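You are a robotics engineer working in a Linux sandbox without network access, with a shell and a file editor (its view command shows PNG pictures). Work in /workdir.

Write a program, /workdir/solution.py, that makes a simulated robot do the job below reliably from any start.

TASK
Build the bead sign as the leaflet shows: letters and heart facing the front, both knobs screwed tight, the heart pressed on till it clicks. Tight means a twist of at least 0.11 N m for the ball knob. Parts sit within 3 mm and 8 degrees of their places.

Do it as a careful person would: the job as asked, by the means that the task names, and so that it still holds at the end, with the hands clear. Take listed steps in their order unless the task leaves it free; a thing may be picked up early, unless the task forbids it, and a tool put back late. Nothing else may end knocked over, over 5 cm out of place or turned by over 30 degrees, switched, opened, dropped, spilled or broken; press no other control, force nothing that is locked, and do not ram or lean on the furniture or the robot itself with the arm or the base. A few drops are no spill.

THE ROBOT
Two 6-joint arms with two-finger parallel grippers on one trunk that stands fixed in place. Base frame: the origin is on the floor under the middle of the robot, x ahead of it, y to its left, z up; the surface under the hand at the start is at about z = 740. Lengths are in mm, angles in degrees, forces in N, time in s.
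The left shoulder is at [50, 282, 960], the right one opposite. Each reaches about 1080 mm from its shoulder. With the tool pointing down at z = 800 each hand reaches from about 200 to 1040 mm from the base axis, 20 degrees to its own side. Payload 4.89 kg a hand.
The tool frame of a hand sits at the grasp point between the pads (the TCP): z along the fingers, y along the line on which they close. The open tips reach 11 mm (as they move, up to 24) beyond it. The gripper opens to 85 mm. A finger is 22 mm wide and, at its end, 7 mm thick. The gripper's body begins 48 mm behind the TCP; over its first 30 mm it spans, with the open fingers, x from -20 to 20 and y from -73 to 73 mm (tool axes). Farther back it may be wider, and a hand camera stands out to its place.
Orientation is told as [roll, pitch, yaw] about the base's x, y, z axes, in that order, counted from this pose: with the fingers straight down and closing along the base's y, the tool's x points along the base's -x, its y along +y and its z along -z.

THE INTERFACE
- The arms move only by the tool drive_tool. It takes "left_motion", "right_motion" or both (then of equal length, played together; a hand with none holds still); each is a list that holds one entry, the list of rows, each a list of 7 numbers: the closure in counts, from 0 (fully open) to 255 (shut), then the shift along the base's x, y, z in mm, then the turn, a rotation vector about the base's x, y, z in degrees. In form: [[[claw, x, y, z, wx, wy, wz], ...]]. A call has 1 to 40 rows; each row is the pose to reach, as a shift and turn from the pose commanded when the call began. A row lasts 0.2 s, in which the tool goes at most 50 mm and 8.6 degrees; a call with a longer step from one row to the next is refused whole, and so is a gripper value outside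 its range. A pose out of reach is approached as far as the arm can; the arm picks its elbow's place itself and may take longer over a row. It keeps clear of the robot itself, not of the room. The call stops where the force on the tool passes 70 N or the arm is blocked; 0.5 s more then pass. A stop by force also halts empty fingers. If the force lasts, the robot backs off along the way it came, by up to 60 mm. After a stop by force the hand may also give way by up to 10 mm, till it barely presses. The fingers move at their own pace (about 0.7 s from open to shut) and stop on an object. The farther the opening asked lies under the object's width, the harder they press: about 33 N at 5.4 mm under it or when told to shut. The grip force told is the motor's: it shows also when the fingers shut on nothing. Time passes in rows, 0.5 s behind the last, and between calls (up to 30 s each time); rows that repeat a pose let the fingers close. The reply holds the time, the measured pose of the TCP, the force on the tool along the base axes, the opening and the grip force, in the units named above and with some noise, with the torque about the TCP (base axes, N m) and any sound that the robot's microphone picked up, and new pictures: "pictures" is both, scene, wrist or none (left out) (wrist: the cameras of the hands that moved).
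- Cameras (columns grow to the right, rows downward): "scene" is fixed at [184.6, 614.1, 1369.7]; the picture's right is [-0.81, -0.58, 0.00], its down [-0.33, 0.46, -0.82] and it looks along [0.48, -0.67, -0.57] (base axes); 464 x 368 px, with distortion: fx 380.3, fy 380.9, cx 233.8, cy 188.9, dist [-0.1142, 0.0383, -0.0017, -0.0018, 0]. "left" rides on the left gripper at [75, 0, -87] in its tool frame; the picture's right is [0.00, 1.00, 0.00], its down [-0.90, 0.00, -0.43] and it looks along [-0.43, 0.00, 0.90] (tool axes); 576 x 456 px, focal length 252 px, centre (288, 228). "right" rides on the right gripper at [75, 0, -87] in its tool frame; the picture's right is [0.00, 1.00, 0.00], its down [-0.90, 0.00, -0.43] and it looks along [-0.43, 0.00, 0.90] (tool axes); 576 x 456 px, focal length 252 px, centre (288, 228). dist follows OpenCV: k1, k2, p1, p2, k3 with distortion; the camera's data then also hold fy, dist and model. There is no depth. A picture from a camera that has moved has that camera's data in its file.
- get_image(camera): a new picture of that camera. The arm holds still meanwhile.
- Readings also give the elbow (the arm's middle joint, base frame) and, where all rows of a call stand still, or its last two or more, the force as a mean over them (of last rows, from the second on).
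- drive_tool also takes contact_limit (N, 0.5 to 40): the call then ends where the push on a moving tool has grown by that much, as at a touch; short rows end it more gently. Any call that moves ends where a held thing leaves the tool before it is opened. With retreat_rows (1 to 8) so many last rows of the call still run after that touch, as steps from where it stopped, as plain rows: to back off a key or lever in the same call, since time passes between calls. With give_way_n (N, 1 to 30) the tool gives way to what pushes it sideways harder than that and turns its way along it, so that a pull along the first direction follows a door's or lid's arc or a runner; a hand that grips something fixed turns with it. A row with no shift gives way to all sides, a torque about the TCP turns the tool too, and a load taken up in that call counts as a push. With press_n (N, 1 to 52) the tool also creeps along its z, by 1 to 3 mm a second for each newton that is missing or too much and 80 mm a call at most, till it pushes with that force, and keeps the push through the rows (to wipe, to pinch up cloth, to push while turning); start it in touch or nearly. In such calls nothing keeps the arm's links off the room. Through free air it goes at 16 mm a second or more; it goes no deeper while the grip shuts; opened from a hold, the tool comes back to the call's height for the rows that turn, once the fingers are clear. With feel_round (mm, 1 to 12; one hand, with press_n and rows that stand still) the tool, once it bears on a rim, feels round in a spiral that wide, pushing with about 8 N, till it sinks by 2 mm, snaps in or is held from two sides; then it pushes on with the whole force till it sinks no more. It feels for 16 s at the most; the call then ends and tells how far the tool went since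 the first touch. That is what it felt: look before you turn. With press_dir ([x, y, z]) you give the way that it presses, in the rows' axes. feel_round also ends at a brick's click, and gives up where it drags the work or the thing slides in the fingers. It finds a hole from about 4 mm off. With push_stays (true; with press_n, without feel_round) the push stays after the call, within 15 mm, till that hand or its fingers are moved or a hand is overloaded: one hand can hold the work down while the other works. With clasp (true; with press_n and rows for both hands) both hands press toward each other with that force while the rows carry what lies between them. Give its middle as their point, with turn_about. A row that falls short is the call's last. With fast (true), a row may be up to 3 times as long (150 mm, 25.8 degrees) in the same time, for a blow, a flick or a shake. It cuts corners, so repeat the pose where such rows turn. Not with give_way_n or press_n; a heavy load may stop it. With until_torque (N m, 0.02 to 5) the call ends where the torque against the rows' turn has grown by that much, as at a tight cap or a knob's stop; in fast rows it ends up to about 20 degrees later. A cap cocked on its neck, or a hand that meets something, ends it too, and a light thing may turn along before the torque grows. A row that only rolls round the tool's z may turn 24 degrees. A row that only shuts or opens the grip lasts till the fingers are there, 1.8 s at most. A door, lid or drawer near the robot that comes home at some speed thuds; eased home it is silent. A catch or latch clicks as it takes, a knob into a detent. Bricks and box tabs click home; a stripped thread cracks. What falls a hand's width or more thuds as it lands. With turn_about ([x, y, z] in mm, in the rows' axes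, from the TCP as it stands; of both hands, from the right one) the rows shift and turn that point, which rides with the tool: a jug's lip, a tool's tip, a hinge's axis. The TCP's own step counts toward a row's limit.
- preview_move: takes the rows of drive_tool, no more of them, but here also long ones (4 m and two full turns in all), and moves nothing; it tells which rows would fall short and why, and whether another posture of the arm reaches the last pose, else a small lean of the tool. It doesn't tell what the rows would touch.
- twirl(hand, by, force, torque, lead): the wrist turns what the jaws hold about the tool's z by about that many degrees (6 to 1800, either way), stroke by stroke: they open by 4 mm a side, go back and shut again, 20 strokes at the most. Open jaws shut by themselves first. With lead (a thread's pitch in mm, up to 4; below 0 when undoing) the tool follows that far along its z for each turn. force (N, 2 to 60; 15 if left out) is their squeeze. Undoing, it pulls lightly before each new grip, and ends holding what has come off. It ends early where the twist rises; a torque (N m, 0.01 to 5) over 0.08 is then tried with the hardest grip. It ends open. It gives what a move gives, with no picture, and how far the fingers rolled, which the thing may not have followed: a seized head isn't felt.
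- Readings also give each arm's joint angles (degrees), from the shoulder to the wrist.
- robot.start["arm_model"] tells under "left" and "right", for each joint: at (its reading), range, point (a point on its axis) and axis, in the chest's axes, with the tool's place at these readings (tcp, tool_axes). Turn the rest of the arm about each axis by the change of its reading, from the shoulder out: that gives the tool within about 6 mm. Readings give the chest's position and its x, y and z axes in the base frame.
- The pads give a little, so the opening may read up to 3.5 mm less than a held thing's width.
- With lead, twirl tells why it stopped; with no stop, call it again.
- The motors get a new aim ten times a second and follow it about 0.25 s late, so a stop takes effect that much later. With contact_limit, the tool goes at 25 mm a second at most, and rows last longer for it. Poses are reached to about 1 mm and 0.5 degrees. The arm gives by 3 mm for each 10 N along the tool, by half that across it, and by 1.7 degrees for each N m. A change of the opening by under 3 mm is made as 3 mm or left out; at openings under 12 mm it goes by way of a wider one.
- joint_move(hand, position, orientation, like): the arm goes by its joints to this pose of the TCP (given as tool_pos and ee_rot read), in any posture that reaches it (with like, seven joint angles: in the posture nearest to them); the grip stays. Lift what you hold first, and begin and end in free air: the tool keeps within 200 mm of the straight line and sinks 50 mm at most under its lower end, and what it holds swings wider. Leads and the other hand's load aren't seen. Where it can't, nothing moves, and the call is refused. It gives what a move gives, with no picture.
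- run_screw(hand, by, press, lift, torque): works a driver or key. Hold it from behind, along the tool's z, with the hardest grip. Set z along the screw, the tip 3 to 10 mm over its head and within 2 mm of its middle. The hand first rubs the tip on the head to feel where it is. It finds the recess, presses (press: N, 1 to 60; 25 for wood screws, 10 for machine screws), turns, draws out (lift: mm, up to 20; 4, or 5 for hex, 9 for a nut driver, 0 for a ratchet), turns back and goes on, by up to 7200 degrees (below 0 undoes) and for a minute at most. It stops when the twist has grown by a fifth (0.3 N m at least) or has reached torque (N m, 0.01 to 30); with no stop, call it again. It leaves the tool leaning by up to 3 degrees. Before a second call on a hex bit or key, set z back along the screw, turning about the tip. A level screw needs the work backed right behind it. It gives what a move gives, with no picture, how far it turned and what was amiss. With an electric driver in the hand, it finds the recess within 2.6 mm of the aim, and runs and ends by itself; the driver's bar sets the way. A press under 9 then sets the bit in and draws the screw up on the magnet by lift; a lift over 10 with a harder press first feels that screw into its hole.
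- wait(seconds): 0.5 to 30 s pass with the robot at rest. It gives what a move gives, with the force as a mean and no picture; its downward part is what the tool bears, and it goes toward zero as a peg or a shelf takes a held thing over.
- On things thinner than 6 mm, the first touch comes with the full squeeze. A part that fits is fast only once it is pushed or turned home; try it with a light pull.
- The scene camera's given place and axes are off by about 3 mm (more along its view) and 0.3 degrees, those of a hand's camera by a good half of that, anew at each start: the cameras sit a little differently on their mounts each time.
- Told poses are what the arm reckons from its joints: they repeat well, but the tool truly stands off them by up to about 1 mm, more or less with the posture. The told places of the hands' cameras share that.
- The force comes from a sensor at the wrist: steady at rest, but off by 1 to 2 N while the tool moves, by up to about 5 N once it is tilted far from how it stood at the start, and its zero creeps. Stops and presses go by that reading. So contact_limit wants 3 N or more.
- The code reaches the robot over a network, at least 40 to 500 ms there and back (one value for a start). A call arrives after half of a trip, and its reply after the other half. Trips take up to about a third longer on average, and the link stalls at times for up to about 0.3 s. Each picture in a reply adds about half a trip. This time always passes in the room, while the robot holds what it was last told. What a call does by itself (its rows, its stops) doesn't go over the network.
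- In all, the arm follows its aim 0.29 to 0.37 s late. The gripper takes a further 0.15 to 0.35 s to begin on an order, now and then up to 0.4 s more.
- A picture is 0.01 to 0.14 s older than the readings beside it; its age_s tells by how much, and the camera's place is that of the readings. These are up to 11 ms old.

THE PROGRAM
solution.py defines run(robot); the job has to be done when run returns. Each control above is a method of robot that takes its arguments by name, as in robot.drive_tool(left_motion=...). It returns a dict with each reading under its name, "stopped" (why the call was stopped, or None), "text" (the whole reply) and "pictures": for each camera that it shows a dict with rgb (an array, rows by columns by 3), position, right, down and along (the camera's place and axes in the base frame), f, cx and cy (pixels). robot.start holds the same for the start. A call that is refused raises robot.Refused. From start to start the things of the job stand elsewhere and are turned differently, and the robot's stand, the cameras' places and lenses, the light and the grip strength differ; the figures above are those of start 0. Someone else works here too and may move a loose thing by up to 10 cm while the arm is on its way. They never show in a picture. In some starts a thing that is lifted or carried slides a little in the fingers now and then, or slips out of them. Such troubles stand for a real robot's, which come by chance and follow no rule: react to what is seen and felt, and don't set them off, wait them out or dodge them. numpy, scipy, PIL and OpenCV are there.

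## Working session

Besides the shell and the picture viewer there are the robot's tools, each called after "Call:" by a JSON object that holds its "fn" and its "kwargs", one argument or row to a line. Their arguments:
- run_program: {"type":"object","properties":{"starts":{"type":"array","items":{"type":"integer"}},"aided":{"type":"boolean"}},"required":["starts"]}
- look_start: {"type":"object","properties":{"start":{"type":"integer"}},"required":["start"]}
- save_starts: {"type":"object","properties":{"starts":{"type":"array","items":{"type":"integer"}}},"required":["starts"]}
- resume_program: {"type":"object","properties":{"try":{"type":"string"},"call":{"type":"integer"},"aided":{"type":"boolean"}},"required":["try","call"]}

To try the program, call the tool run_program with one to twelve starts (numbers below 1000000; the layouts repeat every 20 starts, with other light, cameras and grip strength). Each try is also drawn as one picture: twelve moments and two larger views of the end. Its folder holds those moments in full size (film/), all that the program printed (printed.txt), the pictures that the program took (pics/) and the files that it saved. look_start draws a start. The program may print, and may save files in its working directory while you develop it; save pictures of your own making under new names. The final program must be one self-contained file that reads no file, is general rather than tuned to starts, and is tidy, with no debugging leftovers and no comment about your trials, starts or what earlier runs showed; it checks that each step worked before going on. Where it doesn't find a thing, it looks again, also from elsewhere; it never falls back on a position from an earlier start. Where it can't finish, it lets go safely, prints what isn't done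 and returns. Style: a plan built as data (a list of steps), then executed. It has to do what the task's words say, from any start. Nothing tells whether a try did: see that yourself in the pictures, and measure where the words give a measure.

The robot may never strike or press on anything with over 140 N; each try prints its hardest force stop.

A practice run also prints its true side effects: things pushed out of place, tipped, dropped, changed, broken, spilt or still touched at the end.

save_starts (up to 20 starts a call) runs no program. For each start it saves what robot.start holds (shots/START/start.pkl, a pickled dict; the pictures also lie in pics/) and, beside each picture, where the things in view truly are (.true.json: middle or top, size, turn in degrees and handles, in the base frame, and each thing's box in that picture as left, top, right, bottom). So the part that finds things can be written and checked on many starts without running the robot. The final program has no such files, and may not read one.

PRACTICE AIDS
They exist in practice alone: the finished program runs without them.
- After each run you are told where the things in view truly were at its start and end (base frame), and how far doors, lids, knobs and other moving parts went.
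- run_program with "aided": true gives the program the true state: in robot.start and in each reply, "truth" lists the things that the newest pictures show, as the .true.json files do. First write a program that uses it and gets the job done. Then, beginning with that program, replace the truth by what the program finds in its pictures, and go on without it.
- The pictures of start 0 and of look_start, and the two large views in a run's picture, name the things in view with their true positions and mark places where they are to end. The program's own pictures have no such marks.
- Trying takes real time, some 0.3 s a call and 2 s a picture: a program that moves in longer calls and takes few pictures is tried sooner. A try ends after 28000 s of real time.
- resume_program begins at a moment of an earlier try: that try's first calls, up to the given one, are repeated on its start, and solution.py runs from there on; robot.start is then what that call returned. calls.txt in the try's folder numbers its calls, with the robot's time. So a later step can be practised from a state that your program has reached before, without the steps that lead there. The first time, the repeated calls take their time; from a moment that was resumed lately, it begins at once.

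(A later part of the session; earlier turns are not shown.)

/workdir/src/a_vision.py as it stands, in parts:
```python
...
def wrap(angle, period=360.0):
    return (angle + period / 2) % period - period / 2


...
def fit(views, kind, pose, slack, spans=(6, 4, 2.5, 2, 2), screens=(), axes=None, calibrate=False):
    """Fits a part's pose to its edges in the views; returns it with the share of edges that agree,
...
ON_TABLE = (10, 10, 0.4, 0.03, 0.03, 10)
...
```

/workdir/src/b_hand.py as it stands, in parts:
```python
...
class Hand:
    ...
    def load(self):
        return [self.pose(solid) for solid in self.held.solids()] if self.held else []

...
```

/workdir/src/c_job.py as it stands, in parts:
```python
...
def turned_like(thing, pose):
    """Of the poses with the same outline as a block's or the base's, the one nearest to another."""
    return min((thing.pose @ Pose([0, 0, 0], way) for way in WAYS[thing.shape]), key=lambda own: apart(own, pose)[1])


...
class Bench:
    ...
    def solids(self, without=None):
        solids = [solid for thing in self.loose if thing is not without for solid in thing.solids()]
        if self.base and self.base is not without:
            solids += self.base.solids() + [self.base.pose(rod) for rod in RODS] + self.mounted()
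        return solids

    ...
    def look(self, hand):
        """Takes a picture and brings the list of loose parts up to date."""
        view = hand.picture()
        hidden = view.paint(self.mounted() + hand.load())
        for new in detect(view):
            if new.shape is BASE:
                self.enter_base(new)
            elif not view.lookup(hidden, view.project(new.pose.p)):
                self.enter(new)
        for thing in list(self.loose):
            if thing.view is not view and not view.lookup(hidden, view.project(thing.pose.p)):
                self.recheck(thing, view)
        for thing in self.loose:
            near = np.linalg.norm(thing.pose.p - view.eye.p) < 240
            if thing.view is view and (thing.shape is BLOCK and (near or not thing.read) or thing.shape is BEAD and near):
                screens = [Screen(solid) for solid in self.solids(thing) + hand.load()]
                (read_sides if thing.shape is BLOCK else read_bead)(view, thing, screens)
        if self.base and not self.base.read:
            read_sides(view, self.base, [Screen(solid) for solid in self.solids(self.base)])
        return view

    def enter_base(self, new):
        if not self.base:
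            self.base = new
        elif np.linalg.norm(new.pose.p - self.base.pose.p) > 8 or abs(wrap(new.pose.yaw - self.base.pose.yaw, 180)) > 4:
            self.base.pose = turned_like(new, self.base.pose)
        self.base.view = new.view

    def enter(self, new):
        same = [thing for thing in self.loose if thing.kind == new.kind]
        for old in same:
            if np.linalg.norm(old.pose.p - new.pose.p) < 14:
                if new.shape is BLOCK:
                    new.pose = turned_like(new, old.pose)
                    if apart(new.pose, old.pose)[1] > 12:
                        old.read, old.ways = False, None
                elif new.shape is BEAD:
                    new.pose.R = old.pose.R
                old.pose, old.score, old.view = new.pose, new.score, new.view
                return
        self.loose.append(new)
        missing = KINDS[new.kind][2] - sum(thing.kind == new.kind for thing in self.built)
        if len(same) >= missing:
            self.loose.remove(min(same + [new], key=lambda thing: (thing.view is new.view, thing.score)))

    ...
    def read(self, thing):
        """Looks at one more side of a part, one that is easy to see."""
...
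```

```bash
cd /workdir; sed -n 331,620p src/c_job.py; cat dev/hooks.py dev/build.py dev/lg.sh dev/off.py
```

```text
    def sight_base(self, hand, view):
        """Fits the base anew; returns its pose as this picture has it. Few edges tell its place lengthwise."""
        pose, agreeing = fit([view], "base", self.base.pose, (0.15, 1.5, 0.2, 0.05, 0.05, 1), (3, 2.5, 2, 2),
                             screens=self.mounted() + hand.load(), axes=self.base.pose.R)
        if agreeing < 0.4:
            raise Setback("the base is not where it was")
        self.base.pose = BASE.resting(pose.p, turn([0, 0, pose.yaw]))
        return pose

    def sight_load(self, hand, view):
        """Measures how the held part sits; it may have slid or tipped in the fingers."""
        held, axes = hand.held, view.tool.R
        start = view.tool @ held.pose
        pose, agreeing = fit([view], held.kind, start, (2, 0.5, 0.25, 0.3, 0.5, 0.3), (4, 3, 2, 2), axes=axes)
        tip = 0.01 if held.shape is KNOB else 6
        slack, bar = (4, 2, 4, tip, tip, tip if held.shape.period else 0.01), agreeing + 0.1
        tilts = [(0, 0, 0)] + [(x, y, 0) for x in (-7, 7) for y in (-7, 7) if held.shape is not KNOB]
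        for drop, tilt in itertools.product((0, 5, 10), tilts) if bar < 1 else ():
            guess = Pose(start.p - drop * UP, turn(axes @ tilt) @ start.R)
            slid, score = fit([view], held.kind, guess, slack, (7, 5, 3, 2, 2), axes=axes)
            if score > max(bar, 0.7) and (abs((slid.p - start.p) @ axes[:, 2]) > 2.5 or apart(slid, start)[1] > 3.5):
                pose, agreeing, bar = slid, score, score
        if agreeing < 0.45 or held.shape is KNOB and apart(pose, start)[0] > 3:
            raise Setback(f"the {held.kind} sits askew in the fingers")
        held.pose = view.tool.inverse() @ pose

    def sight_crown(self, hand, view):
        """The base's pose as told by the rail, its peg and the knobs, seen from the side."""
        rail = Pose([0, 0, RAIL_LEVEL + RAIL.foot])
        pose, agreeing = fit([view], "crown", self.base.pose @ rail, (2, 2, 1.5, 0.1, 0.1, 0.7), screens=hand.load())
        if agreeing < 0.3:
            raise Setback("the rail is not where it was")
        return pose @ rail.inverse()

    def line_up(self, hand, step):
        """Measures the base and the held part in one picture; returns the part's seat."""
        shape = hand.held.shape
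        tool = self.base.pose @ step.seat @ hand.held.pose.inverse()
        aside = {RAIL: (0, -45 * np.sign(tool.R[0, 1]), 0), BLOCK: (-18, 0, 0)}.get(shape, (0, 0, 0))
        self.bring(hand, tool.shifted(step.hover * UP + tool.R @ aside))
        view = hand.picture()
        self.sight_load(hand, view)
        seat = (self.sight_crown if shape is HEART else self.sight_base)(hand, view) @ step.seat
        return Pose(seat(step.entry * UP) - step.entry * UP, (self.base.pose @ step.seat).R)

    def tap(self, hand, tool, entry, depth):
        """Lowers the held part gently from above a tip; returns how far it went on."""
        hand.move(tool.shifted((entry + 4) * UP))
        hand.feel(tool.shifted((entry - depth - 2.5) * UP), 4, 1.5)
        return tool.p[2] + entry - hand.pose.p[2]

    def engage(self, hand, seat, entry, depth):
        """Taps the held part on the tips below it, at the likeliest place each time, till it goes on by depth.

        Returns the tool's pose at the seat as found.
        """
        held = hand.held
        play = {BEAD: 1.4, HEART: 2.0}.get(held.shape, 1.0)
        holes = np.array([(x, 0, -held.shape.foot) for x in (ROD_X[::3] if held.shape is RAIL else [0])])
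        errors = play * self.chance.standard_t(4, (2000, 3)) * (0.7, 0.7, 0.2 if held.shape is RAIL else 0)
        errors[0] = 0
        guesses = [Pose(seat.p + (x, y, 0), turn([0, 0, twist]) @ seat.R) for x, y, twist in errors]
        spots = np.array([guess(holes)[:, :2] for guess in guesses])
        fits = np.linalg.norm(spots[:400, None] - spots, axis=3).max(axis=2) < 0.6 * play
        taps, best = [], 0
        for _ in range(14):
            tool = guesses[best] @ held.pose.inverse()
            sunk = self.tap(hand, tool, entry, depth)
            if sunk > depth:
                return tool
            miss = np.linalg.norm(spots - (hand.pose @ held.pose)(holes)[:, :2], axis=2).max(axis=1) / play
            taps.append((sunk, miss))
            rim = min(2, *(sunk for sunk, _ in taps))
            belief = np.prod([np.interp(miss, *(NEARLY_IN if sunk > rim + 1.2 else ON_THE_RIM)) for sunk, miss in taps], 0)
            best = (fits @ belief).argmax()
            hand.rise(sunk + 2)
        raise Setback(f"the {held.kind} would not go on")

    def check_seated(self, hand, step):
        view = self.look(hand)
        seat = (self.sight_crown if step.kind == "heart" else self.sight_base)(hand, view) @ step.seat
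        pose, agreeing = fit([view], step.kind, seat, (1, 1, 5, 0.3, 0.3, 5))
        if agreeing < 0.35 or apart(pose, seat)[0] > 5:
            raise Setback(f"the {step.kind} is not in its place")
        self.built.append(Thing(step.kind, step.seat))

    def thread(self, step):
        """Slides a bead, a block or the rail down its rods as far as the hand can follow."""
        hand = self.fetch(step)
        tool = self.engage(hand, self.line_up(hand, step), step.entry, 11)
        palm_clear = TABLE + step.tip - 43 - tool.p[2]
        end = tool.shifted(max(palm_clear, -1) * UP)
        for _ in range(5):
            if not hand.feel(end, 6) or hand.pose.p[2] < end.p[2] + 3.5:
                break
            end = end.shifted((hand.pose.p - end.p + 0.2 * hand.force) * (1, 1, 0))
        hand.release()
        hand.move(tool.shifted(step.hover * UP))
        self.check_seated(hand, step)

    def screw_on(self, step):
        """A knob drops only a little onto its rod, so the tip's height is first felt beside the hole."""
        hand = self.fetch(step)
        seat = self.line_up(hand, step)
        beside = seat @ hand.held.pose.inverse() @ Pose([0, 4.5, 0])
        entry = step.entry - self.tap(hand, beside, step.entry, 3)
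        hand.rise(3)
        tool = self.engage(hand, seat, entry, 1.3)
        turned, stop = 0.0, ""
        while turned < 3600 and not stop:
            more, stop = hand.twirl(1440, KNOB_TORQUE)
            turned += max(more, 360)
            hand.move(Pose([*tool.p[:2], hand.aim.p[2]], facing(hand.aim.yaw + 180)))
        hand.set_fingers(approach_opening(KNOB))
        hand.rise(40)
        if "torque" not in stop or turned < 1000:
            raise Setback(f"the knob did not come tight: {stop}")
        self.built.append(Thing(step.kind, step.seat))

    def set_on(self, step):
        """Sets the heart on its peg. A hard push would slide the fingers down its lobes, and pull it off."""
        hand = self.fetch(step)
        seat, hand.heard = self.line_up(hand, step), ""
        tool = self.engage(hand, seat, step.entry, 8)
        if not hand.clicked():
            hand.feel(tool.shifted(-2 * UP), 6, 0.7)
        self.heart_home = hand.clicked()
        hand.release()
        hand.move(hand.aim @ STANDOFF)
        self.check_seated(hand, step)

    def press_home(self, step):
        """Presses on the heart from above, a finger on each lobe, harder and harder till it clicks."""
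        if self.heart_home:
            return
        opening, space = 17, Space(self.room)
        top = self.base.pose @ step.seat @ Pose((14 + tip_reach(opening)) * UP)
        hand, tool = min(((hand, Pose(top.p, facing(top.yaw + spin)))
                          for hand in self.hands.values() for spin in (0, 180)),
                         key=lambda way: way[0].strain(way[1], opening, space) + way[0].effort(way[1]))
        self.bring(hand, tool.shifted(50 * UP))
        hand.set_fingers(opening)
        hand.move(tool.shifted(8 * UP))
        hand.heard = ""
        if hand.feel(tool.shifted(-4 * UP), 3, 1.5):
            for force in (15, 25, 38, 52):
                if not hand.clicked():
                    hand.drive([hand.aim] * 5, press_n=force)
        self.heart_home = hand.clicked()
        hand.rise(50)
        if not self.heart_home:
            raise Setback("the heart did not click")

    def clear_hands(self):
        for hand in self.hands.values():
            self.send_home(hand)

    # ---- after a setback

    def set_aside(self, hand):
        """Puts a held part back on the table, the way up that it lay."""
        shape, now = hand.held.shape, hand.aim @ hand.held.pose
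        space = self.space()
        spot = self.free_spot(space, shape)
        lying = [HEART_LYING, HEART_LYING @ turn([0, 0, 180])] if shape is HEART else [
            min(WAYS[BLOCK], key=lambda way: -way[2] @ now.R[2])]
        goals = [shape.resting(spot, turn([0, 0, yaw]) @ R).shifted(6 * UP) for yaw in range(0, 360, 20) for R in lying]
        grip = hand.held.pose.inverse()
        self.put_down(hand, min(goals, key=lambda goal: hand.strain(goal @ grip, approach_opening(shape), space)
                                + hand.effort(goal @ grip) + lean(goal @ grip) / 30))

    def recover(self, attempt):
        """Backs the hands off, and looks where a lost part has gone and whether the base has moved."""
        for hand in self.hands.values():
            hand.rise(max(TABLE + 240 - hand.aim.p[2], 0))
        for hand in self.hands.values():
            if hand.held and attempt % 2 == 0:
                self.set_aside(hand)
        hand = max(self.hands.values(), key=lambda hand: apart(hand.aim, hand.home)[0])
        if not hand.held:
            hand.set_fingers(WIDE)
            self.look(hand)
        if self.base:
            self.bring(hand, hand.within_reach(Pose([*self.base.pose.p[:2], SURVEY_HEIGHT], facing(0, 10))))
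            pose, agreeing = fit([self.look(hand)], "base", self.base.pose, ON_TABLE, (8, 5, 3, 2, 2),
                                 screens=self.mounted() + hand.load())
            if agreeing > 0.6 and apart(pose, self.base.pose)[0] > 2.5:
                self.base.pose = pose

    def let_go(self):
        for hand in self.hands.values():
            for action in (self.set_aside, self.send_home):
                if hand.held or action == self.send_home:
                    with contextlib.suppress(Setback, self.robot.Refused):
                        action(hand)


# ---------------------------------------------------------------- the plan

@dataclass
class Seat:
    """A part's place on the base: its underside at (x, 0, z), on a rod or peg that ends at tip."""
    kind: str
    x: float
    z: float
    tip: float
    yaw: float = 0.0

    @property
    def seat(self):
        return Pose([self.x, 0, self.z + KINDS[self.kind][0].foot], turn([0, 0, self.yaw]))

    @property
    def entry(self):
        """How far above its seat the part meets the tip."""
        return self.tip - self.z

    @property
    def hover(self):
        return max(ROD_TOP) + 25 - self.z


def row(kinds, z):
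    return [(Bench.thread, Seat(kind, x, z, tip)) for kind, x, tip in zip(kinds, ROD_X, ROD_TOP)]


HEART_SEAT = Seat("heart", 0, TOP_LEVEL, TOP_LEVEL + PEG_HEIGHT, 90)

PLAN = [
    (Bench.survey,),
    (Bench.calibrate, "left"),
    (Bench.calibrate, "right"),
    (Bench.read_base,),
    *row(("red bead", "beige bead", "beige bead", "red bead"), BASE_HEIGHT),
    *row(("L block", "O block", "V block", "E block"), BASE_HEIGHT + BEAD_HEIGHT),
    *row(("pink bead", "white bead", "white bead", "pink bead"), BASE_HEIGHT + BEAD_HEIGHT + BLOCK_SIZE),
    (Bench.thread, Seat("rail", 0, RAIL_LEVEL, ROD_TOP[0])),
    (Bench.screw_on, Seat("knob", ROD_X[0], TOP_LEVEL, ROD_TOP[0])),
    (Bench.screw_on, Seat("knob", ROD_X[3], TOP_LEVEL, ROD_TOP[3])),
    (Bench.set_on, HEART_SEAT),
    (Bench.press_home, HEART_SEAT),
    (Bench.clear_hands,),
]


ATTEMPTS = 5


def carry_out(bench, action, *arguments):
    """Tries a step a few times; tells whether it worked."""
    for attempt in range(ATTEMPTS):
        try:
            if attempt:
                bench.recover(attempt)
            action(bench, *arguments)
            return True
        except (Setback, bench.robot.Refused) as trouble:
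            print(f"Setback: {trouble}")
    return False


def describe(action, *arguments):
    return " ".join([action.__name__.replace("_", " "), *(getattr(what, "kind", what) for what in arguments)])


def run(robot):
    bench = Bench(robot)
    for number, step in enumerate(PLAN):
        if not carry_out(bench, *step):
            bench.let_go()
            print("Not done:", "; ".join(describe(*rest) for rest in PLAN[number:]))
            return
    print("The sign is built.")

# ================= DEV HOOKS (not in the final build)
import pickle as _pk, time as _tm, traceback as _tb, sys as _sys, os as _os
np.set_printoptions(precision=1, suppress=True, linewidth=200)
_LOG = open('log.txt', 'w'); _S = dict(calls=0, n=0, truth={}, clock=0, t0=_tm.process_time())
def L(*a):
    print(*a, file=_LOG, flush=True)
def _ps(p):
    e = Rotation.from_matrix(p.R).as_euler('xyz', degrees=True); return f'{p.p} r{e}'
def _ts(p):
    e = Rotation.from_matrix(p.R @ DOWN).as_euler('xyz', degrees=True); return f'{p.p} r{e}'
class _Proxy:
    def __init__(s, r): s._r = r; s.start = r.start; s.Refused = r.Refused
    def __getattr__(s, name):
        def call(**kw):
            _S['calls'] += 1
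            rep = getattr(s._r, name)(**kw); _S['clock'] = rep.get('clock', _S['clock']); _S['rep'] = rep
            side = kw.get('hand') or ('left' if 'left_motion' in kw else 'right')
            opts = {k: v for k, v in kw.items() if 'motion' not in k}
            rows = kw.get(side + '_motion', [[]])[0]
            extra = [l for l in rep['text'].split('\n') if l and not l.startswith(('clock', 'left_', 'right_', 'chest', 'left joints', 'right joints'))]
            if side + '_tool_pos' in rep:
                L(f"   #{_S['calls']} t{_S['clock']:.0f} {name[:5]} {side[0]} n{len(rows)} {opts or ''} p{np.array(rep[side+'_tool_pos'])} r{np.array(rep[side+'_ee_rot'])} F{np.array(rep[side+'_contact_force'])} Tz{rep[side+'_ft_torque'][2]:.3f} w{rep[side+'_gripper_width']}", ' | '.join(extra)[:400])
            if rep.get('truth'): _S['tr'] = rep['truth']
            return rep
        return call
_pic = Hand.picture
def _picture(self):
    v = _pic(self); _S['n'] += 1; v.n = _S['n']; rep = _S['rep']
    _pk.dump(dict(pic={k: x for k, x in rep['pictures'][self.side].items()}, tcp=self.pose.p, w=self.width, side=self.side, mount=(self.camera.mount.p, self.camera.mount.R), hue=self.camera.table_hue, truth=rep.get('truth')), open(f'v{v.n:03d}.pkl', 'wb'))
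    L(f'   view {v.n}')
    return v
Hand.picture = _picture
_fit = fit; _FITS = []
def fit(views, kind, pose, slack, *a, **kw):
    out, ag = _fit(views, kind, pose, slack, *a, **kw)
    who = _sys._getframe(1).f_code.co_name
    if who not in ('detect', 'match_blob', 'recheck', 'read_bead') and not (who == 'sight_load' and slack[0] > 3):
        ax = kw.get('axes'); ax = np.eye(3) if ax is None else ax
        L(f'   fit[{who}] {kind} v{getattr(views[-1],"n",0)} ag {ag:.2f} d{np.round((out.p-pose.p)@ax,2).tolist()} w{np.round(turn_vector(out.R@pose.R.T)@ax,2).tolist()} -> {_ps(out)}')
        _FITS.append((getattr(views[-1], 'n', 0), kind, out.p, out.R, who)); _pk.dump(_FITS, open('fits.pkl', 'wb'))
        if kw.get('calibrate'):
            d = CAMERA_MOUNT.inverse() @ views[0].camera.mount; L('   mount', np.round(d.p, 2).tolist(), np.round(turn_vector(d.R), 2).tolist())
    return out, ag
def _wrap(name, show=None):
    f = getattr(Bench, name)
    def g(self, *a, **k):
        r = f(self, *a, **k)
        L(' ', name, show(self, a, r) if show else '')
        return r
    g.__name__ = name; setattr(Bench, name, g)
_wrap('choose', lambda b, a, r: f'{a[0].kind} {_ps(a[0].pose)} cost {r[0].cost:.1f} {r[0].hand.side} pick {_ts(r[0].pick)} direct {r[1]}')
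_wrap('line_up', lambda b, a, r: f'{_ps(r)} held {_ps(a[0].held.pose)}')
_wrap('look', lambda b, a, r: ' '.join(f"{t.kind.replace(' bead','').replace(' block','')}{'+' if t.read else len(t.ways) if t.ways else ''}{'(t%.0f)' % t.pose.tilt if t.pose.tilt > 10 and t.shape is not HEART else ''}" for t in b.loose if t.view is r) + f' /{len(b.loose)}')
_NM={'sign base':'base','top rail':'rail','ball knob':'knob','red letter block':'L block','white letter block':'O block','pink letter block':'V block','grey letter block':'E block','heart topper':'heart'}
def _true(kind, p):
    c = [t for t in _S.get('tr') or [] if _NM.get(t['name'], t['name'].replace(' sign', '')) == kind]
    return min(c, key=lambda t: np.linalg.norm(t['centre'] - p), default=None)
_sl = Bench.sight_load
def _sight_load(self, hand, view):
    w = view.tool @ hand.held.pose; c = w({'rail': (0, 0, 7), 'heart': (0, 0, -14), 'knob': (0, 0, 1)}.get(hand.held.kind, (0, 0, 0))); t = _true(hand.held.kind, c)
    if t: L(f"   TRUE held {hand.held.kind} d{np.round((t['centre'] - c) @ view.tool.R, 1).tolist()} tilt {t['tilt']} yaw {t['yaw']} w{hand.width}")
    old = hand.held.pose; _sl(self, hand, view); d = apart(old, hand.held.pose)
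    if d[0] > 3 or d[1] > 3: L(f'   SLID {hand.held.kind} {hand.held.pose.p - old.p} {turn_vector(hand.held.pose.R @ old.R.T)}'); print('slid', hand.held.kind, np.array(d))
Bench.sight_load = _sight_load
_tap = Bench.tap
def _tp(self, hand, tool, entry, depth):
    r = _tap(self, hand, tool, entry, depth); L(f'   TAP {hand.held.kind} {(hand.pose @ hand.held.pose).p[:2]} sunk {r:.1f}'); _S['taps'] = _S.get('taps', 0) + 1
    return r
Bench.tap = _tp
_si = Setback.__init__
def _sinit(self, *a):
    _si(self, *a); L('!! SETBACK', *a); _S.setdefault('setbacks', []).append(f"#{_S['calls']} {a[0][:70]}")
Setback.__init__ = _sinit
def _dump(b):
    P = lambda p: (p.p, p.R); T = lambda t: t and (t.kind, P(t.pose), t.score, t.read)
    return dict(hh=b.heart_home, hands={s: (P(h.camera.mount), h.camera.table_hue, h.opening, P(h.aim), T(h.held)) for s, h in b.hands.items()}, room=b.room.height.astype('f2'), base=T(b.base), loose=[T(t) for t in b.loose], built=[T(t) for t in b.built])
def _restore(b, d):
    T = lambda t: t and Thing(t[0], Pose(*t[1]), t[2], read=t[3], ways=[np.eye(3)] if t[3] else None)
    for s, (m, hue, op, aim, held) in d['hands'].items():
        h = b.hands[s]; h.camera.mount = Pose(*m); h.camera.table_hue = hue; h.opening = op; h.aim = Pose(*aim); h.held = T(held)
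    b.heart_home = d.get('hh', False); b.room.height = d['room'].astype(float); b.base = T(d['base']); b.loose = [T(t) for t in d['loose']]; b.built = [T(t) for t in d['built']]
def _step(i, action):
    def g(b, *a):
        _S['b'] = b
        _pk.dump(_dump(b), open(f"state_{i:02d}_{_S['calls']}.pkl", 'wb'))
        L(f"== step {i} {action.__name__} {a} call {_S['calls']} t{_S['clock']:.0f}")
        return action(b, *a)
    g.__name__ = action.__name__; g.__doc__ = action.__doc__
    return g
_run = run
def run(robot):
    global PLAN
    PLAN = [(_step(i, s[0]), *s[1:]) for i, s in enumerate(PLAN)][_FIRST:_LAST]
    if _STATE:
        import base64, zlib
        init = Bench.__init__
        def init2(self, r):
            init(self, r); _restore(self, _pk.loads(zlib.decompress(base64.b64decode(_STATE))))
        Bench.__init__ = init2; _S['calls'] = _CALL
    try:
        _run(_Proxy(robot))
    except Exception:
        L(_tb.format_exc()); print(_tb.format_exc()[-300:])
    print('calls', _S['calls'], 'clock', _S['clock'], 'cpu', round(_tm.process_time() - _S['t0']), 'taps', _S.get('taps'))
"""build.py final | build.py [last=N] [run=DIR step=I] [extra=file]"""
import sys,glob,base64,zlib
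a=dict(x.split('=') for x in sys.argv[1:] if '=' in x)
s=''.join(open(f).read() for f in sorted(glob.glob('/workdir/src/?_*.py')))
if 'final' not in sys.argv:
    first,state,call=0,None,0
    if 'run' in a:
        first=int(a['step']); f=sorted(glob.glob(f"/workdir/runs/{a['run']}/state_{first:02d}_*.pkl"),key=lambda f:int(f[:-4].split('_')[-1]))[0]
        call=int(f[:-4].split('_')[-1]); state=base64.b64encode(zlib.compress(open(f,'rb').read())).decode(); print('resume',a['run'],'at call',call)
    if 'extra' in a: s+=open(a['extra']).read()
    s+=f"\n_FIRST,_LAST,_STATE,_CALL={first},{a.get('last')},{state!r},{call}\n"+open('/workdir/dev/hooks.py').read()
else:
    open('/workdir/solution.py','w').write(s)
open('/workdir/solution.py','w').write(s); open('/workdir/dev/sol.py','w').write(''.join(open(f).read() for f in sorted(glob.glob('/workdir/src/?_*.py'))))
compile(s,'solution.py','exec'); print('ok',s.count('\n'))
#!/bin/bash
# lg.sh RUN [pattern] : filtered log
grep -E "${2:-fit|mount|like|==|choose|line_up|contact|!!|twirl|Error|File}" /workdir/runs/$1/log.txt | cut -c1-${3:-190}
import sys,pickle,glob,json; sys.path[:0]=['/workdir/dev']
from sol import *
from mont import mont
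np.set_printoptions(precision=2,suppress=True,linewidth=170)
def V(run,n,mount=None):
    d=pickle.load(open(f'/workdir/runs/{run}/v{n:03d}.pkl','rb'))
    v=View(d['pic'],d['tcp'],d['w'],Camera(mount or Pose(*d['mount']),d['hue'])); v.truth=d['truth']; v.side=d['side']; return v
class FakeRobot:
    start=pickle.load(open('/workdir/shots/0/start.pkl','rb'))
def B(run,step):
    d=pickle.load(open(sorted(glob.glob(f'/workdir/runs/{run}/state_{step:02d}_*.pkl'))[0],'rb')); b=Bench(FakeRobot())
    T=lambda t: t and Thing(t[0],Pose(*t[1]),t[2],read=t[3])
    for s,(m,hue,op,aim,held) in d['hands'].items():
        h=b.hands[s]; h.camera.mount=Pose(*m); h.camera.table_hue=hue; h.opening=op; h.aim=Pose(*aim); h.held=T(held)
    b.room.height=d['room'].astype(float); b.base=T(d['base']); b.loose=[T(t) for t in d['loose']]; b.built=[T(t) for t in d['built']]
    return b
def draw(v,things,s=1.5,screens=()):
    im=cv2.resize(v.rgb[...,::-1].astype('u1'),None,fx=s,fy=s,interpolation=cv2.INTER_CUBIC)
    for t in things:
        P,n,o=model_edges(v,t.shape,t.pose,[Screen(x) for x in screens])
        for u in v.project(P): cv2.circle(im,tuple(np.round((u+.5)*s-.5).astype(int)),0,(0,255,255),-1)
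    return im
def show(run,ns,s=1,crop=None,cols=3,fits=True,gain=1.2):
    F=pickle.load(open(f'/workdir/runs/{run}/fits.pkl','rb')) if fits else []; ims=[]
    for n in ns:
        im=draw(V(run,n),[Thing(k,Pose(p,R)) for m,k,p,R,w in F if m==n],s)
        if crop: im=np.ascontiguousarray(im[int(crop[1]*s):int(crop[3]*s),int(crop[0]*s):int(crop[2]*s)])
        cv2.putText(im,str(n),(3,14),0,.5,(0,255,255)); ims.append(im)
    mont(ims,min(cols,len(ims)),gain=gain)
def hmap(b):
    h=np.clip(b.room.heights(),0,300); im=cv2.applyColorMap((h*255/300).astype('u1'),cv2.COLORMAP_JET)
    for s in b.solids(): cv2.polylines(im,[cv2.convexHull(np.round((s[:,1::-1]-(GRID_Y[0],GRID_X[0]))/CELL).astype('i4'))],True,(255,255,255))
    return np.ascontiguousarray(im[::-1,::-1])
```

```bash
cd /workdir; cat dev/tread.py; python3 - <<'E'
import re
s=open('src/c_job.py').read()
old=s[s.index("    def enter_base(self, new):"):s.index("    def enter(self, new):")]
new='''    def enter_base(self, new, load):
        """Once it is known, the base counts as moved only if its edges clearly say so."""
        if not self.base:
            self.base = new
        elif np.linalg.norm(new.pose.p - self.base.pose.p) > 8 or abs(wrap(new.pose.yaw - self.base.pose.yaw, 180)) > 4:
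            self.refit_base(new.view, turned_like(new, self.base.pose), load)

    def refit_base(self, view, guess, load):
        def agreement(pose, slack, spans):
            parts = [pose(solid) for thing in self.built for solid in thing.solids()]
            return fit([view], "base", pose, slack, spans, screens=parts + load)

        _, before = agreement(self.base.pose, (0.7, 0.7, 0.4, 0.03, 0.03, 0.3), (2, 2))
        pose, agreeing = agreement(guess, ON_TABLE, (8, 5, 3, 2, 2))
        if agreeing > max(0.65, before + 0.2):
            self.base.pose = pose

'''
s=s.replace(old,new)
s=s.replace("self.enter_base(new)\n","self.enter_base(new, hand.load())\n")
old=s[s.index("            pose, agreeing = fit([self.look(hand)], \"base\""):s.index("    def let_go")]
s=s.replace(old,"            self.refit_base(self.look(hand), self.base.pose, hand.load())\n\n")
open('src/c_job.py','w').write(s)
E
python3 dev/build.py
```

```text
import sys,re,time; sys.path.insert(0,'/workdir/dev')
from off import *
NM={'sign base':'base','top rail':'rail','ball knob':'knob','red letter block':'L block','white letter block':'O block','pink letter block':'V block','grey letter block':'E block','heart topper':'heart'}
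S={}; t0=time.time(); bad=[]
for run in sorted(glob.glob(f'/workdir/runs/{sys.argv[1]}_*')):
    r=run.split('/')[-1]
    for f in sorted(glob.glob(run+'/v*.pkl'))[:int(sys.argv[2])]:
        n=int(f[-7:-4]); v=V(r,n); D=detect(v)
        for t in D:
            c=[x for x in v.truth if NM.get(x['name'],x['name'].replace(' sign',''))==t.kind and np.linalg.norm(x['centre'][:2]-t.pose.p[:2])<15]
            if not c:
                if t.kind!='heart': bad.append(f'{r[-1]}/{n} false {t.kind} {t.score:.2f}')
                continue
            c=c[0]; scr=[Screen(s) for o in D if o is not t for s in o.solids()]
            if t.shape is BEAD and np.linalg.norm(t.pose.p-v.eye.p)<240:
                sc=likeness(v,t.pose,marks(t.kind)[1],scr)[0]; S.setdefault(t.kind,[]).append(sc); read_bead(v,t,scr)
                if not t.read or abs(t.pose.tilt-c['tilt'])>10: bad.append(f"{r[-1]}/{n} {t.kind} read {t.read} tilt {t.pose.tilt:.0f} sc {sc:.2f}")
            if t.shape is BLOCK:
                if c['tilt']==0:
                    true=Pose(t.pose.p,turn([0,0,t.pose.yaw+90*round((c['yaw']-t.pose.yaw)/90)]))
                    for m in marks(t.kind):
                        sc,must=likeness(v,true,m,scr)
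                        if must: S.setdefault(t.kind+m.name,[]).append(sc)
                read_sides(v,t,scr); S.setdefault('ways',[]).append(len(t.ways or [0]*30))
                if c['tilt']==0 and not any(apart(true,t.pose@Pose([0,0,0],w))[1]<20 for w in t.ways or []): bad.append(f"{r[-1]}/{n} {t.kind} lost {len(t.ways or [])}")
                if c['tilt']>0: print(r[-1],n,len(t.ways or []),t.read,round(t.pose.tilt),end='; ')
print(); print(len(bad),bad[:25])
for k,x in S.items(): print(k,len(x),np.percentile(x,[0,5,50,95]))
print(time.time()-t0)
ok 1624
```

Call:
{"fn": "run_program", "kwargs": {
  "starts": [1,2,3,6,7,9],
  "aided": true
}}

```text
start 1: the program ran to its end; ended at 1336 s after 568 calls; force stops 0; side effects: none; picture: runs/020_start1/film.png
truly, at the start (base frame, mm): sign base middle [688.0, -84.0, 814.0], turned -73.0 degrees; red sign bead middle [565.0, -290.0, 751.0], turned -96.0 degrees; beige sign bead middle [686.0, -415.0, 751.0], turned 43.0 degrees; beige sign bead middle [708.0, -306.0, 751.0], turned -86.0 degrees; red sign bead middle [635.0, -401.0, 751.0], turned -72.0 degrees; pink sign bead middle [505.0, -331.0, 751.0], turned -100.0 degrees; white sign bead middle [618.0, -320.0, 751.0], turned -127.0 degrees; white sign bead middle [753.0, -379.0, 751.0], turned -69.0 degrees; pink sign bead middle [557.0, -360.0, 751.0], turned -94.0 degrees; red letter block middle [708.0, 124.0, 761.0], turned -168.0 degrees; white letter block middle [506.0, 103.0, 761.0], turned 66.0 degrees; pink letter block middle [530.0, 294.0, 761.0], turned -175.0 degrees; grey letter block middle [620.0, 177.0, 761.0], turned 172.0 degrees; top rail middle [522.0, -128.0, 754.0], turned 70.0 degrees; ball knob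 middle [787.0, -281.0, 754.0], turned -79.0 degrees; ball knob middle [850.0, -359.0, 754.0], turned -113.0 degrees
truly, at the end (base frame, mm): sign base middle [688.0, -83.0, 814.0], turned -73.0 degrees; red sign bead middle [659.0, 11.0, 789.0], turned 3.0 degrees; pink sign bead middle [716.0, -178.0, 854.0], turned -112.0 degrees; white sign bead middle [678.0, -52.0, 853.0], turned -19.0 degrees; white sign bead middle [697.0, -114.0, 853.0], turned -140.0 degrees; pink sign bead middle [659.0, 11.0, 854.0], turned 29.0 degrees; red letter block middle [659.0, 11.0, 821.0], turned -73.0 degrees; white letter block middle [678.0, -51.0, 821.0], turned -73.0 degrees; pink letter block middle [697.0, -116.0, 821.0], turned -73.0 degrees; grey letter block middle [717.0, -178.0, 821.0], turned -73.0 degrees; top rail middle [688.0, -84.0, 879.0], turned 107.0 degrees; ball knob middle [658.0, 11.0, 893.0], turned 11.0 degrees; ball knob middle [503.0, -63.0, 754.0], turned -180.0 degrees; heart topper middle [749.0, 200.0, 750.0], turned -116.0 degrees; red silk rose middle [511.0, 485.0, 760.0], turned 145.0 degrees; pink silk rose middle [511.0, 565.0, 760.0], turned 51.0 degrees
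Setback: the fingers missed the white bead
Setback: the knob slipped out of the fingers
Setback: the knob would not go on
Setback: the knob would not go on
Setback: the knob would not go on
Setback: the knob would not go on
Not done: screw on knob; set on heart; press home heart; clear hands
calls 568 clock 1335.9 cpu 38 taps 79

start 2: the program ran to its end; ended at 1320 s after 449 calls; force stops 0; side effects: none; picture: runs/020_start2/film.png
truly, at the start (base frame, mm): sign base middle [717.0, -55.0, 814.0], turned 117.0 degrees; red sign bead middle [479.0, -114.0, 751.0], turned -109.0 degrees; beige sign bead middle [638.0, -427.0, 751.0], turned -90.0 degrees; beige sign bead middle [709.0, -257.0, 751.0], turned -97.0 degrees; red sign bead middle [657.0, -288.0, 751.0], turned -56.0 degrees; pink sign bead middle [484.0, -266.0, 751.0], turned -90.0 degrees; white sign bead middle [572.0, -184.0, 751.0], turned -114.0 degrees; white sign bead middle [660.0, -342.0, 751.0], turned -101.0 degrees; pink sign bead middle [521.0, -193.0, 751.0], turned -114.0 degrees; red letter block middle [759.0, 364.0, 761.0], turned -156.0 degrees; white letter block middle [618.0, 347.0, 761.0], turned 50.0 degrees; pink letter block middle [565.0, 207.0, 761.0], turned -110.0 degrees; grey letter block middle [630.0, 272.0, 761.0], turned 89.0 degrees; top rail middle [559.0, -7.0, 754.0], turned -93.0 degrees; ball knob middle [847.0, -246.0, 754.0], turned -75.0 degrees; ball knob middle [762.0, -328.0, 754.0], turned 126.0 degrees
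truly, at the end (base frame, mm): sign base middle [717.0, -55.0, 814.0], turned 117.0 degrees; red sign bead middle [672.0, 33.0, 789.0], turned -167.0 degrees; pink sign bead middle [671.0, 34.0, 854.0], turned -153.0 degrees; red letter block middle [763.0, -142.0, 821.0], turned 117.0 degrees; white letter block middle [733.0, -84.0, 821.0], turned 117.0 degrees; pink letter block middle [702.0, -25.0, 821.0], turned 118.0 degrees; grey letter block middle [672.0, 33.0, 821.0], turned 117.0 degrees; top rail middle [717.0, -55.0, 879.0], turned -62.0 degrees; ball knob middle [763.0, -142.0, 893.0], turned -161.0 degrees; ball knob middle [672.0, 33.0, 893.0], turned 58.0 degrees; heart topper middle [717.0, -55.0, 908.0], turned 117.0 degrees; leaflet middle [988.0, -39.0, 873.0], turned -91.0 degrees; ribbon spool middle [986.0, -320.0, 756.0], turned -10.0 degrees
Setback: the fingers missed the beige bead
slid white bead [1.2 3.5]
Setback: the left arm fell short
Setback: the left arm fell short
Setback: the left arm fell short
Setback: the left arm fell short
Setback: the left arm fell short
Not done: set on heart; press home heart; clear hands
calls 449 clock 1320.1 cpu 35 taps 51

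start 3: the program ran to its end; ended at 1126 s after 356 calls; force stops 0; side effects: none; picture: runs/020_start3/film.png
truly, at the start (base frame, mm): sign base middle [636.0, -70.0, 814.0], turned -90.0 degrees; red sign bead middle [528.0, -291.0, 751.0], turned -62.0 degrees; beige sign bead middle [603.0, -455.0, 751.0], turned 38.0 degrees; beige sign bead middle [682.0, -322.0, 751.0], turned 57.0 degrees; red sign bead middle [688.0, -259.0, 751.0], turned -80.0 degrees; pink sign bead middle [593.0, -380.0, 751.0], turned -115.0 degrees; white sign bead middle [550.0, -205.0, 751.0], turned -111.0 degrees; white sign bead middle [594.0, -278.0, 751.0], turned 123.0 degrees; pink sign bead middle [514.0, -382.0, 751.0], turned -113.0 degrees; red letter block middle [472.0, 175.0, 761.0], turned 1.0 degrees; white letter block middle [498.0, 106.0, 761.0], turned 39.0 degrees; pink letter block middle [718.0, 9.0, 761.0], turned -172.0 degrees; grey letter block middle [728.0, -124.0, 761.0], turned -79.0 degrees; top rail middle [461.0, -204.0, 754.0], turned 92.0 degrees; ball knob middle [764.0, -227.0, 754.0], turned -114.0 degrees; ball knob middle [767.0, -341.0, 754.0], turned -112.0 degrees
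truly, at the end (base frame, mm): sign base middle [636.0, -71.0, 814.0], turned -90.0 degrees; red sign bead middle [636.0, -170.0, 789.0], turned 37.0 degrees; beige sign bead middle [636.0, -104.0, 789.0], turned 150.0 degrees; beige sign bead middle [636.0, -37.0, 789.0], turned 156.0 degrees; red sign bead middle [636.0, 28.0, 789.0], turned -62.0 degrees; pink sign bead middle [635.0, 28.0, 854.0], turned -25.0 degrees; white sign bead middle [635.0, -38.0, 854.0], turned -36.0 degrees; white sign bead middle [636.0, -104.0, 853.0], turned -147.0 degrees; pink sign bead middle [636.0, -170.0, 854.0], turned -8.0 degrees; red letter block middle [636.0, 28.0, 821.0], turned -90.0 degrees; white letter block middle [636.0, -38.0, 821.0], turned -90.0 degrees; pink letter block middle [636.0, -104.0, 821.0], turned -90.0 degrees; grey letter block middle [636.0, -170.0, 821.0], turned -90.0 degrees; top rail middle [636.0, -70.0, 879.0], turned 90.0 degrees; ball knob middle [636.0, 28.0, 893.0], turned -94.0 degrees; ball knob middle [636.0, -170.0, 893.0], turned 5.0 degrees
The sign is built.
calls 356 clock 1125.4 cpu 34 taps 27

start 6: the program ran to its end; ended at 1219 s after 366 calls; force stops 0; side effects: none; picture: runs/020_start6/film.png
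truly, at the start (base frame, mm): sign base middle [734.0, -96.0, 814.0], turned -93.0 degrees; red sign bead middle [552.0, -267.0, 751.0], turned -118.0 degrees; beige sign bead middle [690.0, -439.0, 751.0], turned -65.0 degrees; beige sign bead middle [645.0, -210.0, 751.0], turned -104.0 degrees; red sign bead middle [625.0, -313.0, 751.0], turned -90.0 degrees; pink sign bead middle [613.0, -444.0, 751.0], turned -124.0 degrees; white sign bead middle [781.0, -295.0, 751.0], turned -80.0 degrees; white sign bead middle [701.0, -340.0, 751.0], turned -85.0 degrees; pink sign bead middle [644.0, -377.0, 751.0], turned -91.0 degrees; red letter block middle [626.0, 234.0, 761.0], turned 99.0 degrees; white letter block middle [835.0, -29.0, 761.0], turned 8.0 degrees; pink letter block middle [773.0, 262.0, 761.0], turned 15.0 degrees; grey letter block middle [768.0, 171.0, 761.0], turned 153.0 degrees; top rail middle [573.0, -55.0, 754.0], turned 109.0 degrees; ball knob middle [879.0, -271.0, 754.0], turned -105.0 degrees; ball knob middle [791.0, -421.0, 754.0], turned 152.0 degrees
truly, at the end (base frame, mm): sign base middle [734.0, -96.0, 814.0], turned -93.0 degrees; red sign bead middle [728.0, -195.0, 789.0], turned -88.0 degrees; beige sign bead middle [732.0, -129.0, 789.0], turned 26.0 degrees; beige sign bead middle [736.0, -63.0, 789.0], turned -2.0 degrees; red sign bead middle [739.0, 3.0, 789.0], turned -6.0 degrees; pink sign bead middle [729.0, -195.0, 854.0], turned -22.0 degrees; white sign bead middle [736.0, -63.0, 853.0], turned -53.0 degrees; white sign bead middle [732.0, -129.0, 854.0], turned 3.0 degrees; pink sign bead middle [740.0, 2.0, 854.0], turned 11.0 degrees; red letter block middle [740.0, 3.0, 821.0], turned -93.0 degrees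; white letter block middle [736.0, -63.0, 821.0], turned -93.0 degrees; pink letter block middle [732.0, -128.0, 821.0], turned -93.0 degrees; grey letter block middle [729.0, -195.0, 821.0], turned -93.0 degrees; top rail middle [734.0, -96.0, 879.0], turned 87.0 degrees; ball knob middle [739.0, 3.0, 893.0], turned -42.0 degrees; ball knob middle [729.0, -195.0, 893.0], turned -103.0 degrees
The sign is built.
calls 366 clock 1218.5 cpu 33 taps 26

start 7: the program ran to its end; ended at 1427 s after 437 calls; force stops 0; side effects: none; picture: runs/020_start7/film.png
truly, at the start (base frame, mm): sign base middle [643.0, -79.0, 814.0], turned -86.0 degrees; red sign bead middle [445.0, -272.0, 751.0], turned -77.0 degrees; beige sign bead middle [573.0, -454.0, 751.0], turned -63.0 degrees; beige sign bead middle [694.0, -307.0, 751.0], turned -101.0 degrees; red sign bead middle [638.0, -296.0, 751.0], turned -101.0 degrees; pink sign bead middle [430.0, -421.0, 751.0], turned 160.0 degrees; white sign bead middle [547.0, -283.0, 751.0], turned -82.0 degrees; white sign bead middle [604.0, -355.0, 751.0], turned -110.0 degrees; pink sign bead middle [498.0, -290.0, 751.0], turned -63.0 degrees; red letter block middle [711.0, 184.0, 761.0], turned 103.0 degrees; white letter block middle [441.0, 194.0, 761.0], turned -83.0 degrees; pink letter block middle [566.0, 192.0, 761.0], turned 59.0 degrees; grey letter block middle [445.0, -14.0, 761.0], turned 173.0 degrees; top rail middle [527.0, -95.0, 754.0], turned -84.0 degrees; ball knob middle [794.0, -211.0, 754.0], turned -92.0 degrees; ball knob middle [807.0, -330.0, 754.0], turned -90.0 degrees
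truly, at the end (base frame, mm): sign base middle [643.0, -79.0, 814.0], turned -86.0 degrees; red sign bead middle [650.0, -178.0, 789.0], turned 10.0 degrees; beige sign bead middle [645.0, -111.0, 789.0], turned 41.0 degrees; beige sign bead middle [640.0, -45.0, 789.0], turned -13.0 degrees; red sign bead middle [635.0, 20.0, 789.0], turned -14.0 degrees; pink sign bead middle [651.0, -178.0, 854.0], turned -76.0 degrees; white sign bead middle [641.0, -46.0, 853.0], turned 12.0 degrees; white sign bead middle [646.0, -112.0, 853.0], turned -16.0 degrees; pink sign bead middle [636.0, 20.0, 854.0], turned 31.0 degrees; red letter block middle [635.0, 20.0, 821.0], turned -86.0 degrees; white letter block middle [640.0, -46.0, 821.0], turned -86.0 degrees; pink letter block middle [645.0, -111.0, 821.0], turned -86.0 degrees; grey letter block middle [651.0, -177.0, 821.0], turned -86.0 degrees; top rail middle [642.0, -79.0, 879.0], turned -86.0 degrees; ball knob middle [635.0, 20.0, 893.0], turned -21.0 degrees; ball knob middle [650.0, -178.0, 893.0], turned 7.0 degrees
Setback: the fingers missed the beige bead
The sign is built.
calls 437 clock 1427.2 cpu 51 taps 21

start 9: the program ran to its end; ended at 480 s after 194 calls; force stops 2, the hardest at 97 N; side effects: none; picture: runs/020_start9/film.png
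truly, at the start (base frame, mm): sign base middle [584.0, -22.0, 814.0], turned -86.0 degrees; red sign bead middle [381.0, -138.0, 751.0], turned -79.0 degrees; beige sign bead middle [583.0, -400.0, 751.0], turned -91.0 degrees; beige sign bead middle [737.0, -123.0, 751.0], turned -104.0 degrees; red sign bead middle [528.0, -318.0, 751.0], turned -118.0 degrees; pink sign bead middle [491.0, -414.0, 751.0], turned 11.0 degrees; white sign bead middle [555.0, -224.0, 751.0], turned -26.0 degrees; white sign bead middle [653.0, -313.0, 751.0], turned -10.0 degrees; pink sign bead middle [435.0, -334.0, 751.0], turned -124.0 degrees; red letter block middle [484.0, 242.0, 761.0], turned 159.0 degrees; white letter block middle [705.0, 69.0, 761.0], turned -172.0 degrees; pink letter block middle [411.0, 370.0, 761.0], turned 144.0 degrees; grey letter block middle [681.0, -6.0, 761.0], turned 16.0 degrees; top rail middle [463.0, -85.0, 754.0], turned 94.0 degrees; ball knob middle [749.0, -250.0, 754.0], turned -64.0 degrees; ball knob middle [702.0, -358.0, 754.0], turned -79.0 degrees
truly, at the end (base frame, mm): sign base middle [584.0, -22.0, 814.0], turned -86.0 degrees; red sign bead middle [578.0, 76.0, 789.0], turned 14.0 degrees; beige sign bead middle [586.0, -55.0, 789.0], turned 11.0 degrees; beige sign bead middle [583.0, 11.0, 789.0], turned -49.0 degrees; red sign bead middle [591.0, -121.0, 789.0], turned -24.0 degrees; pink sign bead middle [491.0, -414.0, 751.0], turned 11.0 degrees; white sign bead middle [555.0, -224.0, 751.0], turned -26.0 degrees; white sign bead middle [653.0, -313.0, 751.0], turned -10.0 degrees; pink sign bead middle [435.0, -334.0, 751.0], turned -124.0 degrees; red letter block middle [578.0, 76.0, 821.0], turned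 -87.0 degrees; white letter block middle [582.0, 11.0, 821.0], turned -86.0 degrees; pink letter block middle [411.0, 370.0, 761.0], turned 144.0 degrees; grey letter block middle [681.0, -6.0, 761.0], turned 16.0 degrees; top rail middle [463.0, -85.0, 754.0], turned 94.0 degrees; ball knob middle [749.0, -250.0, 754.0], turned -64.0 degrees; ball knob middle [702.0, -358.0, 754.0], turned -79.0 degrees
Setback: row 1 steps farther than a row can; nothing moved
Setback: row 1 steps farther than a row can; nothing moved
Setback: the right arm was stopped: stopped in row 13 (left hand): the force on the tool passed its limit at 97 N (the readings are from after the stop) (hand on the other arm); the commanded pose is now the measured one
Setback: the left arm fell short
Setback: the right arm was stopped: stopped in row 14 (left hand): the force on the tool passed its limit at 88 N (the readings are from after the stop) (hand on the other arm); the commanded pose is now the measured one
Setback: the left arm fell short
Not done: thread V block; thread E block; thread pink bead; thread white bead; thread white bead; thread pink bead; thread rail; screw on knob; screw on knob; set on heart; press home heart; clear hands
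calls 194 clock 479.6 cpu 24 taps 11
```

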